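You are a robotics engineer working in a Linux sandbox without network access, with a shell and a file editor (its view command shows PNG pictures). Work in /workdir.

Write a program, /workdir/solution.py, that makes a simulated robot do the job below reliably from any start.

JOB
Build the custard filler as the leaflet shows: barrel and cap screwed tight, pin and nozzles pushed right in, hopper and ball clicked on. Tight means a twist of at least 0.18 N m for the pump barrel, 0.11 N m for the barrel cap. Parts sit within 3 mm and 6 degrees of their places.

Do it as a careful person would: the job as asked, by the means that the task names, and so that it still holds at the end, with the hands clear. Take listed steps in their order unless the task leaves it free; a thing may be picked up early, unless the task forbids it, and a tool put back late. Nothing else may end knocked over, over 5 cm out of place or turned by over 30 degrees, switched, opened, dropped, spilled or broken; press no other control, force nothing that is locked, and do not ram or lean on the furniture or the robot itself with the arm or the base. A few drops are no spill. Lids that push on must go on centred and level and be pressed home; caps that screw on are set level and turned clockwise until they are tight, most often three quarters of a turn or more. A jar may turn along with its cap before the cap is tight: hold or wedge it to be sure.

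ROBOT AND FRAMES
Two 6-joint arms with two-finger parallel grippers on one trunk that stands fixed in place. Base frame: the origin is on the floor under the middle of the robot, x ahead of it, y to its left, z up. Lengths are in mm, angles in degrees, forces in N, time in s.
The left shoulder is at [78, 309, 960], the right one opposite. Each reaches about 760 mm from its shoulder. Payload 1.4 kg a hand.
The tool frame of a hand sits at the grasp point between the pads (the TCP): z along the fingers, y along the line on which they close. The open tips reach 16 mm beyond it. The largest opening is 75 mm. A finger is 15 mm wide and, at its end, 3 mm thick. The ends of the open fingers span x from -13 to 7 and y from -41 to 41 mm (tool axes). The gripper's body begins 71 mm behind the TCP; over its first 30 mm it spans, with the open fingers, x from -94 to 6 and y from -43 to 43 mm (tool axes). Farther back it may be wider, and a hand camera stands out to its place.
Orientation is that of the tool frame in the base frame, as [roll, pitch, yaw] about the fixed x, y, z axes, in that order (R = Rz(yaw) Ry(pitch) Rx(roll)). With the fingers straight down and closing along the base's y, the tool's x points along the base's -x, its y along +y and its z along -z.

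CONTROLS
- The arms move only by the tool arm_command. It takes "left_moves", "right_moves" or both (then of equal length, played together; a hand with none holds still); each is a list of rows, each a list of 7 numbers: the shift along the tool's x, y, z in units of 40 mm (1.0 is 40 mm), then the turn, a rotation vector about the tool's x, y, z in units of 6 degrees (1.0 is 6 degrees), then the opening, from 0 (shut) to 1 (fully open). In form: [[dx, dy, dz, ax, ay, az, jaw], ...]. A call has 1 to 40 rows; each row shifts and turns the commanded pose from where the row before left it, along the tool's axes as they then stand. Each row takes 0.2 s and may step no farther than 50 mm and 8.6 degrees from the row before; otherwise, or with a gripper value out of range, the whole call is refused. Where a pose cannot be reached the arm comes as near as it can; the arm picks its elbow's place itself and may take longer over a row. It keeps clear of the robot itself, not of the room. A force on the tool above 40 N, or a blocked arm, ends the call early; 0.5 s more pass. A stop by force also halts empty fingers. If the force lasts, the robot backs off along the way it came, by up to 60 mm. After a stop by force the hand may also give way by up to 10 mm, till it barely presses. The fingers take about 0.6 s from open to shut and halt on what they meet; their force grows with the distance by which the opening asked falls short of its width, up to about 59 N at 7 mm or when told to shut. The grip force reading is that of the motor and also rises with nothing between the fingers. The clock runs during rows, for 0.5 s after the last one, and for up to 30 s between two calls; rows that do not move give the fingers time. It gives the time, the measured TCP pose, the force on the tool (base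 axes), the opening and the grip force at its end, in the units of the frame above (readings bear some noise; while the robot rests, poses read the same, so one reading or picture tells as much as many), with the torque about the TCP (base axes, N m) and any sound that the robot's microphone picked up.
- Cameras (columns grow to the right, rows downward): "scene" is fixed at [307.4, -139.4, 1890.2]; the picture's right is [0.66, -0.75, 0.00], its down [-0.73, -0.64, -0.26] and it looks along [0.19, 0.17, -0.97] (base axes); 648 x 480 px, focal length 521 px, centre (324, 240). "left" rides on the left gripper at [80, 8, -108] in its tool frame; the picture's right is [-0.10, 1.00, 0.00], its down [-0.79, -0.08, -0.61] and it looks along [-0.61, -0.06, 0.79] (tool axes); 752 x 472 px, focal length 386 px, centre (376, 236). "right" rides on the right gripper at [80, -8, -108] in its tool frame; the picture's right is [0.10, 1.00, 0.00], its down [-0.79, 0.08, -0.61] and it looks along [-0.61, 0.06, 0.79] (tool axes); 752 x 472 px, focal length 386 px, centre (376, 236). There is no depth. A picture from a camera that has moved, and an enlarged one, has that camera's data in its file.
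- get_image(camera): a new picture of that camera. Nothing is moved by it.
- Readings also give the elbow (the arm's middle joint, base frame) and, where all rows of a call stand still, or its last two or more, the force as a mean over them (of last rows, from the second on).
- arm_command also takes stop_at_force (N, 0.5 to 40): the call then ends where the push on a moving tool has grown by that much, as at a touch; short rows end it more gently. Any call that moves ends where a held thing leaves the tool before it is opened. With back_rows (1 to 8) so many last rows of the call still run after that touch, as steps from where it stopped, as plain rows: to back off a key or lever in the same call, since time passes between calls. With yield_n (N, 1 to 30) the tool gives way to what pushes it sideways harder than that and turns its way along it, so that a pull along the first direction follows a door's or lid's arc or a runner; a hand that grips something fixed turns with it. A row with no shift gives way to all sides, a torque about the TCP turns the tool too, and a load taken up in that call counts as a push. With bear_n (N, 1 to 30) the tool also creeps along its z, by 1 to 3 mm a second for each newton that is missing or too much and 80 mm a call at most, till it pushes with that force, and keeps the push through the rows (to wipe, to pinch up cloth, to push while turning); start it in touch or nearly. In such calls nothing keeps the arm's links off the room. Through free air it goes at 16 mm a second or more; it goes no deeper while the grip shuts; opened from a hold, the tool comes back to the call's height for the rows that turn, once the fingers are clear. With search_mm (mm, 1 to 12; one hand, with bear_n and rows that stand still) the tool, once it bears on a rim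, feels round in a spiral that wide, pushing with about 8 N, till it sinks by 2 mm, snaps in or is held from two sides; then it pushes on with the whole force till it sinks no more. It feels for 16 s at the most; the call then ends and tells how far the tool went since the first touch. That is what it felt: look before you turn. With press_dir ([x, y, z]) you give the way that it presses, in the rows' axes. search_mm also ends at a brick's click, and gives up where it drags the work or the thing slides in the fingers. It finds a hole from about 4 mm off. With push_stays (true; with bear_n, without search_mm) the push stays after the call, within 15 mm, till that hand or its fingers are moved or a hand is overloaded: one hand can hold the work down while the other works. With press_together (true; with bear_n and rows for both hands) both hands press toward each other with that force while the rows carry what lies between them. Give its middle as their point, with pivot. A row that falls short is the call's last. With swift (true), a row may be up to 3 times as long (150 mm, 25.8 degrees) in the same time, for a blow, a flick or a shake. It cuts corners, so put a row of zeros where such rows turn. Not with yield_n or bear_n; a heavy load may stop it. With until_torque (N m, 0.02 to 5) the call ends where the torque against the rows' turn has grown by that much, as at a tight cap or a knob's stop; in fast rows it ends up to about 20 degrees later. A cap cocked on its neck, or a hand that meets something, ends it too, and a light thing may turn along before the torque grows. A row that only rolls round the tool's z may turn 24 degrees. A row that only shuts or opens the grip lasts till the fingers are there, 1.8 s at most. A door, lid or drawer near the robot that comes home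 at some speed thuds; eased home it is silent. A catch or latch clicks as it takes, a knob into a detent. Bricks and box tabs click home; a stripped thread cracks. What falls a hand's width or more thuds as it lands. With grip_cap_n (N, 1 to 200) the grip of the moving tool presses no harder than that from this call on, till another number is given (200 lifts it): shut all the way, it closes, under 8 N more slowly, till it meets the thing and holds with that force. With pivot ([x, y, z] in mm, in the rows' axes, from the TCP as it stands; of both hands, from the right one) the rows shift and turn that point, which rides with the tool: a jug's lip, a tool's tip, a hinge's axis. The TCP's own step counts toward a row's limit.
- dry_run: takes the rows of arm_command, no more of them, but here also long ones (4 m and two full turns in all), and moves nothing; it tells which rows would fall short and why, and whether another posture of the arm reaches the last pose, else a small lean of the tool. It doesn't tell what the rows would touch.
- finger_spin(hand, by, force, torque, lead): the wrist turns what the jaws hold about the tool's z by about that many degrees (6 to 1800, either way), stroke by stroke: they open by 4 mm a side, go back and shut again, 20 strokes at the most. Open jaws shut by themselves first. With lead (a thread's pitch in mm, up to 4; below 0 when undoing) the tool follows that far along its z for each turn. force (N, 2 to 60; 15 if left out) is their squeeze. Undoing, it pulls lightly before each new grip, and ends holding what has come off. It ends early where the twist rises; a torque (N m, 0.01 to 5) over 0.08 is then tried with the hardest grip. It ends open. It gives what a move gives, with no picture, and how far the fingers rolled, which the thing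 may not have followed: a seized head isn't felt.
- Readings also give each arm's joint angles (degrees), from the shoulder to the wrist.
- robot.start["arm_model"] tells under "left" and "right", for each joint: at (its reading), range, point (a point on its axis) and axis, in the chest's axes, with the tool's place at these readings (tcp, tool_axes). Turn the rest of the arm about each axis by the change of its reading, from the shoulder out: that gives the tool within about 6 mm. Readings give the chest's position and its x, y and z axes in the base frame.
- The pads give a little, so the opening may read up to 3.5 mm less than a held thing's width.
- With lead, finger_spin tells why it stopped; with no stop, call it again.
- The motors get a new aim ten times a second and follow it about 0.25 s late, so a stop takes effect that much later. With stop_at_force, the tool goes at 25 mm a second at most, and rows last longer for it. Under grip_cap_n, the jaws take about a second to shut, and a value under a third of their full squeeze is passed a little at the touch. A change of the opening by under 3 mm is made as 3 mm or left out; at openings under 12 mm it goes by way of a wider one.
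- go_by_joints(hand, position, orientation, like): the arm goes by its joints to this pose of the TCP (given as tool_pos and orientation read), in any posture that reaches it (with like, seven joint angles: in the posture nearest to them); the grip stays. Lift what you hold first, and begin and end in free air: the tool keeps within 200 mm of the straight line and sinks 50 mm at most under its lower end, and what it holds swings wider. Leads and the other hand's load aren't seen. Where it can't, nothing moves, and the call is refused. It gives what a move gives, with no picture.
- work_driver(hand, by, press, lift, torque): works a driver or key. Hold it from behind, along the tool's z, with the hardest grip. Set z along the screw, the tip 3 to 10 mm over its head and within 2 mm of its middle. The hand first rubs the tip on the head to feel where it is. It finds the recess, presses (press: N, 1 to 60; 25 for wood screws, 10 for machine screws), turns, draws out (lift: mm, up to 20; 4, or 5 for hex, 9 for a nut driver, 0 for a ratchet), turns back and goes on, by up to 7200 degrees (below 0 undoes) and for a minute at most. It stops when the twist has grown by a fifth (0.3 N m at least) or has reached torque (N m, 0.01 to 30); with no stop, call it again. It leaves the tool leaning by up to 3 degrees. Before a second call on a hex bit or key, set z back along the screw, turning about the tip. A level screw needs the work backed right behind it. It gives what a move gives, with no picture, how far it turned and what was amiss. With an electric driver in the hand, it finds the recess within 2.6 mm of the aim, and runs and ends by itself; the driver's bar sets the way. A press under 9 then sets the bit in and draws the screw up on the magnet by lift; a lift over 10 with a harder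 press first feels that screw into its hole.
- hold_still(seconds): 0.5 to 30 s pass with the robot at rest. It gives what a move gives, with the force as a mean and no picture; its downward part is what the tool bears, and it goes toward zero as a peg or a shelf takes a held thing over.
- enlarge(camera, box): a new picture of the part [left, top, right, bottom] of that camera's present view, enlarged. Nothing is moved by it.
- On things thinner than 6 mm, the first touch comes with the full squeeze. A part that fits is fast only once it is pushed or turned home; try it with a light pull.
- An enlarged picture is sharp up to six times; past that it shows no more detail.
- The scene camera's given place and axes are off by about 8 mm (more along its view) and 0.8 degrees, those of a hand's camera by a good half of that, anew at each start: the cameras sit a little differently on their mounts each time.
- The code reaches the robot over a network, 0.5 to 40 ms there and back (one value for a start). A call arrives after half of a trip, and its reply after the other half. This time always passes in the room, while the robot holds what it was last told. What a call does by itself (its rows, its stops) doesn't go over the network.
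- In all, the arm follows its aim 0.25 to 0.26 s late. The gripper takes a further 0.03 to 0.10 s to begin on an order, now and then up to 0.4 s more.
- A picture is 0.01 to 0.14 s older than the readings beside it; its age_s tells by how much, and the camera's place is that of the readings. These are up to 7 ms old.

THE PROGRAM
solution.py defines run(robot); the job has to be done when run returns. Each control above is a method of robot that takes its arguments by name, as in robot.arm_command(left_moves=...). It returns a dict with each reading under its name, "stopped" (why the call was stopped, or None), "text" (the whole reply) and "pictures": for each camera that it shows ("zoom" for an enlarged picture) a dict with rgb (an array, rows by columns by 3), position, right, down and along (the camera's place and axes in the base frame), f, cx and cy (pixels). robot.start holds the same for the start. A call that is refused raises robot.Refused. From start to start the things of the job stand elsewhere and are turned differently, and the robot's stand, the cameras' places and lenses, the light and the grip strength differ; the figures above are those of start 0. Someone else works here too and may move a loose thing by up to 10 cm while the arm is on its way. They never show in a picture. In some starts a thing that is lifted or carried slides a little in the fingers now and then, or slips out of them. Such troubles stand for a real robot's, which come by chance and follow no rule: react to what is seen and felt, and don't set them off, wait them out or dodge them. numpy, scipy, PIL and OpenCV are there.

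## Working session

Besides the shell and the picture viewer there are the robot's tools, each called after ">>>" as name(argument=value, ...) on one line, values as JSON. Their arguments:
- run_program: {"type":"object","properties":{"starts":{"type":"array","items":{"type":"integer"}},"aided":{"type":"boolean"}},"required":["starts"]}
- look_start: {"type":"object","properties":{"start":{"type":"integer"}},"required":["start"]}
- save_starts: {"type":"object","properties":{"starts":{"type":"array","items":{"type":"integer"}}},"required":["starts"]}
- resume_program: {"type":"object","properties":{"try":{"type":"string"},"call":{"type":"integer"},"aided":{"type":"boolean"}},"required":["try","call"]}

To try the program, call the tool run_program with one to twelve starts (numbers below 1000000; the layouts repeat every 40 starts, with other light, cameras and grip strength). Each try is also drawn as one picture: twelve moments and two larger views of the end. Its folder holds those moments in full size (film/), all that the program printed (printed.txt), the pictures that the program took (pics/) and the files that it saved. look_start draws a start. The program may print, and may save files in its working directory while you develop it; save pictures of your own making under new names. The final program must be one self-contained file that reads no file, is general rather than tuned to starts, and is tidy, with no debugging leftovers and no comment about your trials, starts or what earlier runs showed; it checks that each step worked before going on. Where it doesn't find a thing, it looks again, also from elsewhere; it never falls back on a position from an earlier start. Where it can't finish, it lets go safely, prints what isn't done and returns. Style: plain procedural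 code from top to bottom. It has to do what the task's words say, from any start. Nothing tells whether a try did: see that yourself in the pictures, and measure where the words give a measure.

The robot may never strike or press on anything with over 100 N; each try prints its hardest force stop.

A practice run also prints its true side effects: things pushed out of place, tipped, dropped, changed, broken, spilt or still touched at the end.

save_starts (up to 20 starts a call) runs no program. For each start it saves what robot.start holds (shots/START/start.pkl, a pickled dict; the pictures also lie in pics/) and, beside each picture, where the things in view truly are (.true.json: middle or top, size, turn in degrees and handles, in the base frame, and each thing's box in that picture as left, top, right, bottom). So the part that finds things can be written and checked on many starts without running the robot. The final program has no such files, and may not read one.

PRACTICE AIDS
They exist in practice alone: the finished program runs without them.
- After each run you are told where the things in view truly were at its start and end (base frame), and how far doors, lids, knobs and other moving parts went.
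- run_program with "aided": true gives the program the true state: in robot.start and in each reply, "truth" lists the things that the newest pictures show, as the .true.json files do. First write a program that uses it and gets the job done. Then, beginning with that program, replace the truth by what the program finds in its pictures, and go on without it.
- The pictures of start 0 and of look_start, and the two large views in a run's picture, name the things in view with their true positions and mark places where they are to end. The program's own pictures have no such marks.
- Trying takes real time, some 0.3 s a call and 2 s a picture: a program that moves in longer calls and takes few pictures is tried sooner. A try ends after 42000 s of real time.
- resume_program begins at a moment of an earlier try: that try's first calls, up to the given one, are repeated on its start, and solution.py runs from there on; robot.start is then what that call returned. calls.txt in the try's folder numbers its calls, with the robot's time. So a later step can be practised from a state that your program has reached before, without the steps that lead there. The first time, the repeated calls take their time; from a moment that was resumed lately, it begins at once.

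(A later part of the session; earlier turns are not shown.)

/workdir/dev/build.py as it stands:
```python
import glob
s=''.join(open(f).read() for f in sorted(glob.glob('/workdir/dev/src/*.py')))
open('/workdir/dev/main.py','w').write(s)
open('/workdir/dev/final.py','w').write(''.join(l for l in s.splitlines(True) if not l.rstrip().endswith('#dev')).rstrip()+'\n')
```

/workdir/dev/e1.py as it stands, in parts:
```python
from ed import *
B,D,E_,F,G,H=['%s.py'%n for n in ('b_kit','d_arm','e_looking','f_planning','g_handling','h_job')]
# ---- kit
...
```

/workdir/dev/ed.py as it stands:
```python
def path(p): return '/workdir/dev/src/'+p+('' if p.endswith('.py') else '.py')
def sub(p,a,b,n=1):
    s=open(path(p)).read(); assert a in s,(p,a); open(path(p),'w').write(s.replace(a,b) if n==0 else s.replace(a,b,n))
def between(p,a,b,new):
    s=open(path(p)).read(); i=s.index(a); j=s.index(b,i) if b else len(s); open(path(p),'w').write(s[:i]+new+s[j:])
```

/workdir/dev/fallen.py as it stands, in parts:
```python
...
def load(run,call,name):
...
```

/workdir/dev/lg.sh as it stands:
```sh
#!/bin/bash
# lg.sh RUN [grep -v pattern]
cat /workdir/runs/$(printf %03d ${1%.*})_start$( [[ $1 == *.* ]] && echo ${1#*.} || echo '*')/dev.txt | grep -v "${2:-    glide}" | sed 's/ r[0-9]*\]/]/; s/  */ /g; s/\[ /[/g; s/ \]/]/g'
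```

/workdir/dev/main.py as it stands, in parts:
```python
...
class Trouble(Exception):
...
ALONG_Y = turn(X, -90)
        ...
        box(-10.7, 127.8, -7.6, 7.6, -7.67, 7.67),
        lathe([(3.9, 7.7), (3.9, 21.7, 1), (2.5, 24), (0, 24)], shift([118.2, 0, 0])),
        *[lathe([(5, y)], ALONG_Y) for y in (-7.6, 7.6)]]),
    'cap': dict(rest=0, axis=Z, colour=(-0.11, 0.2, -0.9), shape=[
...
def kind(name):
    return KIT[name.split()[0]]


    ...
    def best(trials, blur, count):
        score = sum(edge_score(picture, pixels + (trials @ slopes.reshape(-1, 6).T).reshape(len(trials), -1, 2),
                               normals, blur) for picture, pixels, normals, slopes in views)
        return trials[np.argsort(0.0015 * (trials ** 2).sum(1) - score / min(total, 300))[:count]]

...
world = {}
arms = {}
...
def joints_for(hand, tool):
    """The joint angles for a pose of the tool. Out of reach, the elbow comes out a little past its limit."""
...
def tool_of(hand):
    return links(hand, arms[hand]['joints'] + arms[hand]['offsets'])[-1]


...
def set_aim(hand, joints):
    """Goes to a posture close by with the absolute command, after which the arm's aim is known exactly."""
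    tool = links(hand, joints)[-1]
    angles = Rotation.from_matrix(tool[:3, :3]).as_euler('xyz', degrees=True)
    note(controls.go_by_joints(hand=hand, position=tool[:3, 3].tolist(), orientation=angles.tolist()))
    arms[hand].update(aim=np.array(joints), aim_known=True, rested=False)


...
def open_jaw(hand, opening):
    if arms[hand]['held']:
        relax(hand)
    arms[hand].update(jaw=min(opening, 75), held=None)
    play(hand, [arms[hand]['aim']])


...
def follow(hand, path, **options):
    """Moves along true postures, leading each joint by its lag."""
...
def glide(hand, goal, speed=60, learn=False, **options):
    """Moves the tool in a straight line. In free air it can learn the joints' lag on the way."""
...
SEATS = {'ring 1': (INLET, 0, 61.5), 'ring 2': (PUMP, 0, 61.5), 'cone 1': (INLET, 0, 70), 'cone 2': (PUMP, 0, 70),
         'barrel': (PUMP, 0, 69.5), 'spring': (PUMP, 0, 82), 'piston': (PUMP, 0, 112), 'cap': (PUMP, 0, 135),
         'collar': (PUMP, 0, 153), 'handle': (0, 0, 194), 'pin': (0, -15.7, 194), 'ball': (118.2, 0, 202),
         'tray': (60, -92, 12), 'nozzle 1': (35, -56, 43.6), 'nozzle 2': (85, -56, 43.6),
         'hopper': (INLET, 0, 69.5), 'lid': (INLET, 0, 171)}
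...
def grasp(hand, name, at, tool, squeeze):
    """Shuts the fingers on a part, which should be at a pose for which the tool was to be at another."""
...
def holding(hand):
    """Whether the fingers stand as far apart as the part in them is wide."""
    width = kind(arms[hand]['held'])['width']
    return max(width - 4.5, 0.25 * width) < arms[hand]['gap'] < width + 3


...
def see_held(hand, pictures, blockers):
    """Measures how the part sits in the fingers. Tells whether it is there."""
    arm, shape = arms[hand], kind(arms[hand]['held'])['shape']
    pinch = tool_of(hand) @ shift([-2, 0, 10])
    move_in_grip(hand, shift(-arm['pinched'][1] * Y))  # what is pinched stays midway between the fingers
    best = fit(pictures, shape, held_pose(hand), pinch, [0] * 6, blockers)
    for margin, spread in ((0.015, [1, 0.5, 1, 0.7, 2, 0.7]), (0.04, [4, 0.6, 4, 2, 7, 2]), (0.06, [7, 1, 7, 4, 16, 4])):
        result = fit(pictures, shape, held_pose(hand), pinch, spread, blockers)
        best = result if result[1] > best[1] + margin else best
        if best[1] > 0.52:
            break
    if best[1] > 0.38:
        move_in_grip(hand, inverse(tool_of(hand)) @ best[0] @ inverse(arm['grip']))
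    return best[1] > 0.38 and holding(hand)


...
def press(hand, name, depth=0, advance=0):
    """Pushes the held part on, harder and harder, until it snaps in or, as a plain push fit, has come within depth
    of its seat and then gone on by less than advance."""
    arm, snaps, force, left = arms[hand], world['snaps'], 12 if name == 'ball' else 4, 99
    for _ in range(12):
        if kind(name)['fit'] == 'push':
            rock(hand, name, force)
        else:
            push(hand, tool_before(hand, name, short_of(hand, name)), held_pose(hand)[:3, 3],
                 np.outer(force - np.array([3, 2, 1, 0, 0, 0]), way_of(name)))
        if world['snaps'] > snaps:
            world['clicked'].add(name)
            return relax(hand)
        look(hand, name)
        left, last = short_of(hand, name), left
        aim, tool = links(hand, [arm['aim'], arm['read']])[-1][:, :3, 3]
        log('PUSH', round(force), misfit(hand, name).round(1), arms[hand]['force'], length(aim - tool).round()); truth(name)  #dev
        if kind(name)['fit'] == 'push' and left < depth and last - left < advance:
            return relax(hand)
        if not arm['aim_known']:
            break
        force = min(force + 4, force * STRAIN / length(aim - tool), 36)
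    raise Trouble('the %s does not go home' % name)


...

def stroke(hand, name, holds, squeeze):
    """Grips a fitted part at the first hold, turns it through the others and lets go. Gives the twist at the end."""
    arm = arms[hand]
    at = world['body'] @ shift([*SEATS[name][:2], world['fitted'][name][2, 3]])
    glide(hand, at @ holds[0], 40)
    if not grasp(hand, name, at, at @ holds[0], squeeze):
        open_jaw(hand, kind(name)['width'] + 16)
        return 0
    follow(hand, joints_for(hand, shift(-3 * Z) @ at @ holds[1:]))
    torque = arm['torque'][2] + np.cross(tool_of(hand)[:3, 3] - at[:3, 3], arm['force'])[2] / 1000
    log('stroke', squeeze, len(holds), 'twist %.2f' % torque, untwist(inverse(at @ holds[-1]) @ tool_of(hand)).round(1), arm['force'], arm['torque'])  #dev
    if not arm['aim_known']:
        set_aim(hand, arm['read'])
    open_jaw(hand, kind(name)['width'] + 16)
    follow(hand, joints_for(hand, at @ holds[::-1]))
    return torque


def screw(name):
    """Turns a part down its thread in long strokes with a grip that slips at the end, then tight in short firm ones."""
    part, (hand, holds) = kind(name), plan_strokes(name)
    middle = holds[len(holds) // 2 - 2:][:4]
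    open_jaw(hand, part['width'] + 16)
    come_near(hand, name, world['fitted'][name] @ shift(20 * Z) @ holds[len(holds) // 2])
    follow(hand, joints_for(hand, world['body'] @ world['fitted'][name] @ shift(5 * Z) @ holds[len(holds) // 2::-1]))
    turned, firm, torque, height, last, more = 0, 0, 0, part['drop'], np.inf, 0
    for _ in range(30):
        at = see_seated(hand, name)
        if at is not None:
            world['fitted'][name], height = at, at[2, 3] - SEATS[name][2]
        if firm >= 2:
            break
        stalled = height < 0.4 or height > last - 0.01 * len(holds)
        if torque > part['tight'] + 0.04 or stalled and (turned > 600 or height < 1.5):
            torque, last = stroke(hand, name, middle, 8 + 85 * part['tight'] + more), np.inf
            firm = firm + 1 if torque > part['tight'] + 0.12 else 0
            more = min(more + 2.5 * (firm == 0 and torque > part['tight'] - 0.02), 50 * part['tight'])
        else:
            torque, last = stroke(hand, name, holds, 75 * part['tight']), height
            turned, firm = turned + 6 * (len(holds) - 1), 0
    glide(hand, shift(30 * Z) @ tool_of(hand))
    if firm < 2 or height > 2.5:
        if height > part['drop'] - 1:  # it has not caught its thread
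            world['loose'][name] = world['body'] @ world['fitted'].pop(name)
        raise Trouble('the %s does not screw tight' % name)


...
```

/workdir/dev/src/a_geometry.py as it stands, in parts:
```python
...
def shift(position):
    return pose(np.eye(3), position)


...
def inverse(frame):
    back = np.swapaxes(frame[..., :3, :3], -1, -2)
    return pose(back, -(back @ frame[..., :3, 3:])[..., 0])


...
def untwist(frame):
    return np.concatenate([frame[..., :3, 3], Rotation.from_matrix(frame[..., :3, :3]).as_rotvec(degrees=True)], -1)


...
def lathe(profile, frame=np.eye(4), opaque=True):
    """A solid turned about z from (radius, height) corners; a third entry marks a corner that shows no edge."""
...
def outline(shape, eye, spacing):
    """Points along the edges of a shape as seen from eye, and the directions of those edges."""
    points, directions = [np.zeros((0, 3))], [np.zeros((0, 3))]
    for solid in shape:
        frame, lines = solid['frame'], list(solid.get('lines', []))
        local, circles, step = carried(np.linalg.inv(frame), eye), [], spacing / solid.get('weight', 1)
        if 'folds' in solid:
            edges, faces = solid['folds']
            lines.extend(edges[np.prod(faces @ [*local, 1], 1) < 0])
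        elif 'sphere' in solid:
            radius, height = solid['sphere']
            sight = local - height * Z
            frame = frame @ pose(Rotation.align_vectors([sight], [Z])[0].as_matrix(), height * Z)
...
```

```bash
cd /workdir/dev; python3 - <<'E'
from ed import *
sub('b_kit',"""        lathe([(3.9, 7.7), (3.9, 21.7, 1), (2.5, 24), (0, 24)], shift([118.2, 0, 0])),
        *[lathe([(5, y)], ALONG_Y) for y in (-7.6, 7.6)]]),""","""        dict(lathe([(3.9, 7.7), (3.9, 21.7, 1), (2.5, 24), (0, 24)], shift([118.2, 0, 0])), weight=3),
        *[dict(lathe([(5, y)], ALONG_Y), weight=3) for y in (-7.6, 7.6)]]),""")
sub('a_geometry','''"""Points along the edges of a shape as seen from eye, and the directions of those edges."""''','''"""Points along the edges of a shape as seen from eye, and the directions of those edges.

    A solid with a weight gets that many times more points.
    """''')
sub('g_handling',"    return best[1] > 0.38 and holding(hand)","    return best[1] > (0.38 if kind(arm['held'])['opaque'] else 0.3) and holding(hand)")
E
python3 build.py; python3 - <<'E'
import pickle
for run,a,b,h in (('065_start18',378,412,None),('065_start18',480,500,None),('065_start16',500,523,None)):
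    L=pickle.load(open('/workdir/runs/%s/log.pkl'%run,'rb')); print(run)
    for n,name,k,r in L:
        if a<=n<=b:
            if name=='arm_command':
                h='left' if 'left_moves' in k else 'right'
                print(n,h[0],len(k[h+'_moves']),round(k[h+'_moves'][-1][6],2),k.get('grip_cap_n'),'gap',r[h+'_finger_gap'],'F',r[h+'_grasp_force'],r[h+'_force'],r[h+'_ft_torque'],r.get('heard'),r['time'])
            elif name=='enlarge': print(n,[(x['centre'],x['yaw'],x['tilt']) for x in r.get('truth',[]) if x['name'] in('pump barrel','filler body')])
E
```

```text
065_start18
378 r 1 0.8 None gap 59.8 F 0.0 [-1.0, -2.4, -0.7] [0.03, -0.07, -0.01] None 509.5
379 r 16 0.8 None gap 59.8 F 0.0 [-4.6, -0.9, -0.5] [-0.03, -0.05, -0.04] None 513.3
382 [([504.0, 34.0, 855.0], -89.0, 0), ([550.0, -33.0, 859.0], -88.0, 0)]
383 r 16 0.8 None gap 59.8 F 0.0 [4.3, 0.4, 0.3] [-0.04, 0.0, 0.03] None 518.6
384 r 1 0.8 None gap 59.8 F 0.0 [1.7, 0.5, -0.7] [-0.03, -0.02, -0.01] None 519.3
385 r 1 0.0 23.299999999999997 gap 43.2 F 24.4 [1.1, 0.6, 0.7] [-0.03, -0.07, -0.03] None 520.8
386 r 4 0.0 None gap 42.5 F 19.9 [4.9, 1.8, -1.2] [0.07, 0.19, 0.26] None 522.2
387 r 1 0.0 None gap 42.5 F 20.2 [1.1, 0.8, 0.4] [0.05, 0.13, 0.16] None 522.9
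388 r 1 0.8 None gap 59.5 F 0.2 [1.5, 1.0, -1.0] [0.03, -0.07, 0.03] None 523.8
389 r 5 0.8 None gap 59.5 F 0.1 [-3.2, -1.1, 0.2] [0.0, -0.03, -0.02] None 525.4
392 [([504.0, 34.0, 855.0], -89.0, 0), ([550.0, -33.0, 859.0], -89.0, 0)]
393 r 2 0.8 None gap 59.5 F 0.1 [-2.3, -0.2, 0.1] [-0.01, -0.03, -0.01] None 527.9
394 r 1 0.8 None gap 59.5 F 0.1 [2.2, 0.2, 0.4] [-0.01, -0.01, 0.01] None 528.6
395 r 1 0.0 25.799999999999997 gap 43.2 F 24.4 [-1.1, -1.2, 0.4] [0.15, 0.1, 0.18] None 530.1
396 r 4 0.0 None gap 42.2 F 23.5 [4.1, 1.0, -0.4] [0.01, 0.21, 0.2] None 532.0
397 r 1 0.0 None gap 42.2 F 23.6 [-0.6, 0.1, -1.6] [0.03, 0.08, 0.1] None 532.7
398 r 1 0.8 None gap 60.2 F 0.0 [-0.8, -0.8, -0.3] [0.02, -0.02, 0.06] None 533.7
399 r 5 0.8 None gap 60.2 F 0.0 [-3.1, -0.5, -0.6] [0.03, 0.03, -0.01] None 535.2
402 [([504.0, 34.0, 855.0], -89.0, 0), ([550.0, -33.0, 859.0], -89.0, 0)]
403 r 17 0.8 None gap 60.2 F 0.2 [-5.3, -0.6, -0.5] [-0.01, -0.01, -0.02] None 540.7
404 r 1 0.8 None gap 60.2 F 0.1 [-1.2, -0.3, -1.0] [0.01, -0.03, -0.01] None 541.4
405 r 1 0.0 13.5 gap 43.2 F 14.0 [-4.2, 0.0, 0.1] [0.02, -0.02, 0.09] None 543.4
406 r 15 0.0 None gap 42.5 F 9.3 [1.3, -0.6, -0.3] [-0.14, -0.07, 0.16] None 546.9
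407 r 1 0.0 None gap 42.5 F 9.4 [-1.4, -1.6, -0.4] [0.1, -0.11, 0.13] None 547.7
408 r 1 0.8 None gap 60.5 F 0.0 [-1.5, -0.3, -0.2] [0.01, -0.02, 0.03] None 548.8
409 r 16 0.8 None gap 60.5 F 0.1 [-7.5, -1.0, -0.6] [-0.04, -0.02, -0.02] None 552.5
412 [([504.0, 34.0, 855.0], -89.0, 0), ([550.0, -33.0, 859.0], -89.0, 0)]
065_start18
482 [([504.0, 34.0, 855.0], -89.0, 0), ([550.0, -33.0, 859.0], -91.0, 0)]
483 r 17 0.8 None gap 60.2 F 0.0 [2.1, 0.3, -0.1] [0.0, 0.02, 0.03] None 634.2
484 r 1 0.8 None gap 60.2 F 0.1 [1.3, -0.5, 1.0] [-0.04, 0.01, 0.01] None 634.9
485 r 1 0.0 32.3 gap 42.8 F 28.7 [-1.2, -0.5, 0.5] [0.03, -0.09, 0.11] None 636.3
486 r 4 0.0 None gap 42.5 F 27.0 [9.4, 3.8, -1.3] [-0.01, 0.37, 0.3] None 637.6
487 r 1 0.0 None gap 42.5 F 27.2 [2.8, -0.3, 0.2] [0.12, 0.23, 0.27] None 638.3
488 r 1 0.8 None gap 59.5 F 0.0 [0.0, 1.1, -1.6] [0.01, 0.0, 0.05] None 639.3
489 r 5 0.8 None gap 59.5 F 0.0 [-2.7, -1.0, 0.0] [0.02, -0.02, -0.04] None 640.8
492 [([504.0, 34.0, 855.0], -89.0, 0), ([550.0, -33.0, 859.0], -91.0, 0)]
493 r 2 0.8 None gap 59.5 F 0.0 [-3.1, -1.2, 0.2] [0.02, -0.02, 0.01] None 643.3
494 r 1 0.8 None gap 59.5 F 0.0 [0.5, -0.2, -1.5] [0.0, -0.01, 0.03] None 644.0
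495 r 1 0.0 32.3 gap 42.8 F 29.1 [-0.1, -0.9, -0.2] [0.02, 0.12, 0.06] None 645.3
496 r 4 0.0 None gap 42.5 F 27.1 [5.6, 1.5, 0.2] [0.07, 0.17, 0.14] None 646.7
497 r 1 0.0 None gap 42.5 F 26.8 [0.9, 0.0, -0.9] [0.11, 0.05, 0.11] None 647.4
498 r 1 0.8 None gap 59.5 F 0.1 [0.5, 0.6, -0.8] [-0.02, -0.04, 0.02] None 648.4
499 r 5 0.8 None gap 59.5 F 0.0 [-3.6, 0.1, 0.3] [-0.04, 0.02, -0.04] None 649.9
065_start16
502 [([510.0, 34.0, 855.0], -91.0, 0), ([554.0, -34.0, 860.0], -101.0, 0)]
503 r 16 0.8 None gap 60.2 F 0.1 [1.4, -0.4, -0.9] [0.01, -0.01, 0.04] None 652.7
504 r 1 0.8 None gap 60.2 F 0.1 [-1.5, -1.3, 0.6] [-0.05, 0.02, 0.04] None 653.4
505 r 1 0.0 23.299999999999997 gap 42.5 F 19.5 [-0.9, -0.9, -0.5] [-0.05, -0.05, -0.03] None 655.2
506 r 4 0.0 None gap 43.2 F 23.7 [5.3, 0.1, -0.8] [0.09, 0.17, 0.47] None 656.5
507 r 1 0.0 None gap 43.2 F 23.2 [2.1, -0.9, 0.4] [0.14, 0.15, 0.18] None 657.3
508 r 1 0.8 None gap 60.2 F 0.0 [0.7, -0.4, 0.2] [-0.02, 0.0, 0.02] None 658.3
509 r 5 0.8 None gap 60.2 F 0.1 [-2.3, 0.2, -0.2] [0.01, -0.05, -0.05] None 659.8
512 [([510.0, 34.0, 855.0], -91.0, 0), ([554.0, -34.0, 859.0], -113.0, 0)]
513 r 2 0.8 None gap 60.2 F 0.0 [-3.8, -1.0, 0.3] [0.02, 0.01, -0.02] None 662.3
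514 r 1 0.8 None gap 60.2 F 0.0 [-1.2, -0.7, 0.2] [0.03, -0.02, 0.0] None 663.1
515 r 1 0.0 23.299999999999997 gap 43.0 F 19.4 [-0.4, 0.0, 0.3] [-0.11, -0.12, -0.03] None 664.9
516 r 4 0.0 None gap 43.0 F 22.5 [4.8, 0.2, -0.3] [0.08, 0.15, 0.44] None 666.2
517 r 1 0.0 None gap 43.0 F 22.7 [-1.2, -1.4, -0.6] [0.22, 0.02, 0.15] None 667.0
518 r 1 0.8 None gap 60.0 F 0.1 [0.9, 0.3, 0.1] [-0.01, 0.04, 0.04] None 667.9
519 r 5 0.8 None gap 60.0 F 0.2 [-2.3, -1.1, 0.7] [-0.04, -0.04, -0.04] None 669.5
522 [([510.0, 34.0, 855.0], -91.0, 0), ([554.0, -34.0, 859.0], -113.0, 0)]
523 r 4 0.8 None gap 60.0 F 0.1 [-0.7, -0.4, -0.8] [0.02, -0.03, -0.02] None 672.4
```

```bash
cd /workdir/dev; python3 - <<'E'
from ed import *
between('g_handling',"def stroke(","    if not arm['aim_known']:\n        set_aim(hand, arm['read'])\n    open_jaw(hand, kind(name)['width'] + 16)",'''def stroke(hand, name, holds, squeeze, readings):
    """Grips a fitted part at the first hold, turns it through the others and lets go. Gives the highest twist read."""
    arm, torque = arms[hand], 0
    at = world['body'] @ shift([*SEATS[name][:2], world['fitted'][name][2, 3]])
    glide(hand, at @ holds[0], 40)
    if not grasp(hand, name, at, at @ holds[0], squeeze):
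        open_jaw(hand, kind(name)['width'] + 16)
        return 0
    for stretch in np.array_split(holds[1:], readings):
        reply, _ = follow(hand, joints_for(hand, shift(-3 * Z) @ at @ stretch))
        torque = max(torque, arm['torque'][2] + np.cross(tool_of(hand)[:3, 3] - at[:3, 3], arm['force'])[2] / 1000)
        log('stroke', round(squeeze), len(holds), 'twist %.2f' % torque, arm['gap'], untwist(inverse(at @ stretch[-1]) @ tool_of(hand)).round(1), arm['force'], arm['torque'])  #dev
        if reply['stopped']:
            break
''')
sub('g_handling',"holds[len(holds) // 2 - 2:][:4]","holds[len(holds) // 2 - 2:][:5]")
sub('g_handling',"8 + 85 * part['tight'] + more), np.inf","8 + 85 * part['tight'] + more, len(middle) - 1), np.inf")
sub('g_handling',"stroke(hand, name, holds, 75 * part['tight'])","stroke(hand, name, holds, 75 * part['tight'], 1)")
sub('g_handling',"50 * part['tight'])","40 * part['tight'])")
E
python3 build.py; ./lg.sh 65.16 "    glide\|  fit\| fit \|TRUTH" | awk '/STATE tray/{f=1} /STATE nozzle 2/{f=0} f' | cut -c1-130 | sed 's/ [0-9]*s\]/]/; s/look nozzle [12]/look/' | head -150
```

```text
[1136] STATE tray
[1136] grasp nozzle 1 right tilt 46 3.25 True
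[1146] pick miss [0.1 -1.4 0.3 0.3 -0. 0.1]
[1148] gap 18.3 for 19.8 [-1.2 -0.7 0.4 0.2 -0.3 0.3]
[1151] pinch nozzle 1 [0.2 0.3 -0.3]
[1155] look [-2.1 -87.2 23.1 -0.5 0.4 0.7] verr [-1.4 -0.8 -0.1]
[1161] look [-1.7 -30.9 1.7 -7.8 0.6 0.] verr [-1.2 -0.3 -0.1]
[1166] look [-1.3 -30.8 2.3 -7.8 0.6 -0.1] verr [-0.9 -0.2 -0.5]
[1171] look [-0.5 -33.8 0.5 -8.1 0.1 0.2] verr [-1. -0.2 -0.3]
[1172] dip 0.0 [0.1 -23.3 -4.2 -9.6 -0.7 0.9]
[1173] wipe [-0.1 -22.9 -0.3 -9.8 -0.6 0.5]
[1174] straight [1.1 -22.3 -5.7 -2.4 -0.9 0.7]
[1175] rock [1.7 -21.3 -6.2 -1.3 -0.6 0.3]
[1178] look [-0.3 -24.7 -6.6 -1.5 -0.9 0.6] verr [-0.5 -1.3 -0.5]
[1184] look [2.9 -30.7 0.1 -7.9 0. -0.2] verr [-0.8 -1.2 -0.7]
[1189] look [-0.2 -33.7 0.1 -8. 0.1 -0.1] verr [-0.9 -1.1 -0.7]
[1190] dip 0.0 [0.2 -23. -3.6 -9.4 -0.7 0.5]
[1191] wipe [0.5 -22.1 -0.2 -9.6 -0.8 0.4]
[1192] straight [1.4 -21.9 -5.8 -2.4 -1.3 0.7]
[1193] rock [1.9 -20.9 -6.6 -1. -0.7 0.3]
[1196] look [0. -24.3 -6.7 -1.2 -1. 0.6] verr [-1.2 -0.9 -0.7]
[1202] look [2. -29.2 -1.3 -7.7 0.3 -0.4] verr [-0.6 -0.6 -0.1]
[1207] look [-1.2 -32. -1.2 -8. 0.2 -0.] verr [-0.8 -0.4 -0.9]
[1208] dip 1.2 [0.3 -23. -4.6 -9.5 -0.8 0.5]
[1209] wipe [0.2 -21.9 0.1 -9.3 -0.6 0.4]
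[1210] straight [0.9 -22.2 -6. -2.2 -1.3 0.8]
[1211] rock [1.8 -21.2 -6.7 -1.2 -0.7 0.3]
[1214] look [0.1 -24. -6.7 -1.2 -1. 0.6] verr [-1.2 -0.6 -0.7]
[1220] look [1.1 -29.6 1.2 -7.8 0.3 -0.5] verr [-0.6 -1. -0.6]
[1221] dip -1.2 [0.4 -22.9 -2.1 -9.4 -0.4 0.7]
[1222] wipe [0. -22.7 0.5 -9.5 -0.3 0.5]
[1223] straight [0.2 -22.2 -5.9 -2.2 -1.1 0.8]
[1224] rock [1.4 -20.9 -6.7 -0.8 -0.4 0.3]
[1227] look [-0.4 -24.2 -6.7 -1. -0.7 0.7] verr [-0.6 -0.8 -0.7]
[1233] look [3.7 -28.7 0.9 -7.8 0.5 -0.3] verr [-0.9 -1.2 0.]
[1238] look [-0.7 -34.6 -3.9 -8.6 -0.3 0.2] verr [-0.3 -1. -0.5]
[1243] look [0.1 -32.5 -0. -7.9 0.1 -0.1] verr [-0.5 -0.9 -0.8]
[1244] dip 0.0 [0.2 -22.7 -0.5 -9.3 -0.5 0.7]
[1245] wipe [-0. -22.4 0.7 -9.3 -0.2 0.3]
[1246] straight [1.1 -22. -5.9 -2.3 -0.9 0.7]
[1247] rock [1.6 -21.1 -6.5 -0.9 -0.7 0.2]
[1250] look [0. -24. -6.7 -1.1 -1. 0.5] verr [-1.2 -0.6 -0.7]
[1256] look [0.4 -29.4 -1.2 -7.6 0.6 0.] verr [-1.1 -0.8 -0.1]
[1257] dip 2.4 [0.3 -23.2 -4.5 -9.2 -0.7 0.3]
[1258] wipe [0.9 -23.1 -2.2 -9.4 -0.9 0.3]
[1259] straight [1.2 -22.2 -6.1 -2.2 -1.2 0.9]
[1260] rock [1.8 -21.1 -6.5 -0.7 -0.6 0.2]
[1263] look [-0.3 -24. -6.8 -0.9 -0.9 0.6] verr [-0.5 -1.6 0.1]
[1269] look [3.6 -30.9 1. -7.7 0.2 -0.5] verr [-1.1 -1.4 0.2]
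[1274] look [1.3 -33.2 0.4 -8.1 -0.1 -0.] verr [-0.3 -0.6 -0.3]
[1279] look [-0.8 -34. 4.6 -8. 0.2 0.4] verr [-0.3 -1.4 -0.2]
[1284] look [0.2 -31.9 2.2 -8.2 -0.1 0.1] verr [-0.4 -0.4 -0.5]
[1285] dip -2.4 [0.4 -19.6 2. -8.5 -0.3 0.4]
[1286] wipe [0.4 -19.8 2.7 -8.6 -0.2 0.2]
[1287] straight [0.4 -18.6 0.2 -1.4 -0.6 0.3]
[1290] look [-0.1 -19.8 -0. -1.4 -0.7 0.4] verr [-0.3 -1.4 0.]
[1290] STATE entered nozzle 1
[1294] holding [8.9 -4.5 5.7 0.7 1.3 -0.5] [1.4 -1.2 28.3]
[1295] rock [1.2 -17.7 -1. -0.2 -0.4 -0.1]
[1298] look [-0.1 -20.2 -0.3 -0.3 -0.4 0.3] verr [-0.3 -1.8 -0.6]
[1298] PUSH 4 [-0.1 -20.2 -0.3 -0.3 -0.4 0.3] [-4.35 0.59 1.69] 28.0
[1299] rock [-0.5 -19.4 0.3 -0.2 -0.2 0.1]
[1302] look [-0.1 -20.1 -0.3 -0.3 -0.3 0.2] verr [-0.3 -1.7 -0.7]
[1302] PUSH 8 [-0.1 -20.1 -0.3 -0.3 -0.3 0.2] [-9.17 -0.31 1.6] 53.0
[1303] rock [-0.6 -17.6 0.3 0.3 0.1 -0.1]
[1306] look [0.1 -17.4 0.2 0.2 0.2 -0.1] verr [-0.3 -1. -0.2]
[1306] PUSH 12 [0.1 -17.4 0.2 0.2 0.2 -0.1] [-11.91 -0.66 0.16] 77.0
[1307] rock [0.1 -12.6 0.4 0.9 0.5 -0.5]
[1310] look [-0.3 -13.8 -0.1 0.7 0.4 -0.3] verr [-0.6 -0.4 -0.8]
[1310] PUSH 16 [-0.3 -13.8 -0.1 0.7 0.4 -0.3] [-14.43 -0.62 -1.18] 101.0
[1311] rock [0.6 -2.2 0.6 1.9 1.4 -1.1]
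[1314] look [-0.3 -2.5 -0.5 1.6 1.4 -1.] verr [-0.7 -0.1 -0.4]
[1314] PUSH 20 [-0.3 -2.5 -0.5 1.6 1.4 -1.] [-14.76 1.62 -3.46] 123.0
[1315] rock [0.9 2.2 0.1 1.1 0.1 -0.5]
[1318] look [-0.3 -0.5 0.1 0.3 0.1 -0.1] verr [-0.4 -1.1 -0.4]
[1318] PUSH 24 [-0.3 -0.5 0.1 0.3 0.1 -0.1] [-22.82 0.27 -0.44] 153.0
[1319] rock [0.2 0.7 0.4 0.3 0.1 -0.1]
[1322] look [-0.1 -0.1 -0. 0.2 0. -0.1] verr [-1.2 -0.8 -0.5]
[1322] PUSH 27 [-0.1 -0.1 -0. 0.2 0. -0.1] [-27.43 -0.22 1.14] 175.0
[1329] STATE nozzle 1
[1329] grasp nozzle 2 right tilt 46 3.19 True
[1339] pick miss [0.9 0.5 -0.8 -0.1 0.1 -0.2]
[1341] gap 18.4 for 19.8 [0.8 0.5 -0.7 -0.1 0.1 -0.2]
[1344] pinch nozzle 2 [0.2 -1.9 0.1]
[1348] look [1.8 -84.4 26.2 1. 0.2 -1.2] verr [-1.1 -1.9 -0.5]
[1354] look [-2.5 -34.6 1.8 -8.5 0.5 -0.2] verr [-1.2 -2.9 0.3]
[1359] look [0. -33.3 -0.6 -7.9 0.2 0.1] verr [-0.5 -3.6 0.6]
[1360] dip 0.0 [0.4 -23.3 0.6 -9. -0.7 0.5]
[1361] wipe [0.8 -21.6 2.3 -8.9 -0.5 0.3]
[1362] straight [1. -20.6 -0.4 -1. -1.1 0.4]
[1365] look [-0. -22.2 -0.1 -0.7 -1.3 0.4] verr [-1.2 -3.7 0.7]
[1371] look [-0.5 -30. 1.6 -7.4 0.2 -0.1] verr [-1. -3.4 0.7]
[1372] dip 0.0 [0.2 -23.4 0.9 -9.1 -0.4 0.5]
[1373] wipe [0.9 -21. 3.4 -8.9 -0.2 0.2]
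[1374] straight [0.6 -20.2 0.4 -1.3 -1.1 0.3]
[1377] look [-0. -21.6 0.2 -1.1 -1.3 0.3] verr [-1.3 -2.1 0.2]
[1383] look [0.1 -31.5 -0.7 -7.9 0.5 0.] verr [-0.5 -1.8 0.5]
[1384] dip 1.2 [0.7 -24.7 -4.4 -9.5 -0.5 0.3]
[1385] wipe [1. -24.8 -1.7 -9.9 -0.8 0.4]
[1386] straight [1.2 -24. -5.7 -2.2 -1.3 0.5]
[1387] rock [2.2 -23. -6.6 -0.7 -0.4 0.1]
[1390] look [0.3 -25.4 -6.6 0.1 -0.7 0.4] verr [-1. -2.9 -0.]
[1396] look [3.2 -30.8 0.2 -8.2 0.1 -0.4] verr [-0.4 -2.2 0.5]
[1401] look [-0.4 -32.6 2.2 -7.8 -0. 0.1] verr [-0.9 -1.9 0.4]
[1402] dip -1.2 [0.7 -21.4 2.3 -9.2 -0.8 0.5]
[1403] wipe [0.5 -21.2 2.7 -9. -0.3 0.1]
[1404] straight [0.8 -20.7 0.1 -1.3 -0.9 0.2]
[1407] look [-0.1 -21.9 0.2 -1. -1.1 0.3] verr [-1.4 -2.4 0.2]
[1413] look [1.5 -31.8 0.1 -8.1 0.4 -0.4] verr [-1.2 -2.2 0.4]
[1414] dip 0.0 [0.4 -25. -3.9 -9.8 -0.6 0.5]
[1415] wipe [0.4 -24.9 -2.6 -9.9 -0.6 0.4]
[1416] straight [0.9 -24.3 -5.3 -2.5 -1.2 0.6]
[1417] rock [1.4 -23.2 -6.3 -0.9 -0.4 0.1]
[1420] look [-0.9 -25.4 -6.5 -0.5 -0.6 0.4] verr [-1.1 -2.9 0.3]
[1426] look [1.3 -29.8 -1.3 -8. 0.5 -0.4] verr [-0.3 -2.1 0.9]
[1431] look [-1.7 -32.2 -0.4 -7.3 0.2 -0.1] verr [-1.3 -2.6 0.6]
[1436] look [-0.5 -33.6 -3.6 -8.4 -0.2 0.2] verr [-1. -1.9 0.8]
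[1437] dip 2.4 [-0.4 -24.3 -4.1 -9.8 -1. 0.6]
[1438] wipe [-0.3 -24.5 -3.4 -9.8 -0.7 0.3]
[1439] straight [0.5 -23.5 -5.7 -2.5 -1.5 0.7]
[1440] rock [1.2 -22.5 -6.1 -0.9 -0.6 0.2]
[1443] look [-0.4 -25.4 -6.5 -0.8 -0.9 0.4] verr [-0.7 -2.9 0.4]
[1449] look [0.7 -28.2 4.7 -7.6 0.3 -0.2] verr [-0.9 -1.6 -0.2]
[1454] look [1.9 -35. 1.2 -8.6 -0.3 -0.2] verr [-0.7 -2.3 0.6]
[1455] dip -2.4 [1.5 -24.4 -2.3 -9.6 -0.6 0.7]
[1456] wipe [0.9 -24. -0.4 -9.7 -0.4 0.3]
[1457] straight [1.5 -22.8 -5.5 -2. -1.5 0.7]
[1458] rock [1.8 -22.7 -6.2 -0.8 -0.5 0.4]
[1461] look [0.3 -25.5 -6.4 -0.8 -0.7 0.5] verr [-1. -3. 0.4]
[1467] look [3.7 -30.1 0.3 -7.7 0.4 -0.2] verr [-0.9 -2.5 0.4]
[1472] look [1.1 -33.2 -0.7 -8.1 -0.2 -0.] verr [-0.5 -2.5 0.6]
[1473] dip 0.0 [0.2 -24.6 -4. -9.9 -0.8 0.5]
[1474] wipe [0.4 -24.5 -2.4 -9.7 -0.7 0.5]
[1475] straight [1.1 -23.6 -5.7 -2.3 -1.4 0.7]
[1476] rock [1.5 -23. -6.3 -1.1 -0.6 0.3]
[1479] look [0.2 -25.4 -6.5 -0.7 -0.7 0.5] verr [-1.1 -2.9 0.3]
[1480] TROUBLE the nozzle 2 does not go into its seat 
[1480] STATE trouble
[1487] look [2.6 -85. 21.9 0.7 -0.7 -0.1] verr [-0.9 -1.5 0.3]
[1493] look [-0.2 -31.7 1.8 -8.2 0.1 -0.7] verr [-1. -2. 0.1]
[1494] dip 0.0 [0.3 -20. 2.5 -8.6 -0.5 0.6]
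[1495] wipe [0.2 -20.3 3.5 -8.7 -0.2 0.2]
[1496] straight [0.9 -18.9 0.3 -1.5 -0.7 0.9]
[1499] look [0.3 -21. 0.3 -1.8 -0.9 1.] verr [-0.7 -2.5 0.5]
[1499] STATE entered nozzle 2
[1503] holding [11.2 2. 3.6 -0.1 1.6 0.2] [-0.4 -0.6 29.]
[1504] rock [1.1 -19. -0.2 -0.5 -0.5 0.6]
[1507] look [0.1 -21.3 0.1 -0.3 -0.5 0.8] verr [-1. -2.8 0.7]
[1507] PUSH 4 [0.1 -21.3 0.1 -0.3 -0.5 0.8] [-3.77 1.39 1.47] 27.0
[1508] rock [-1.3 -19.9 1. 0. -0.1 0.6]
```

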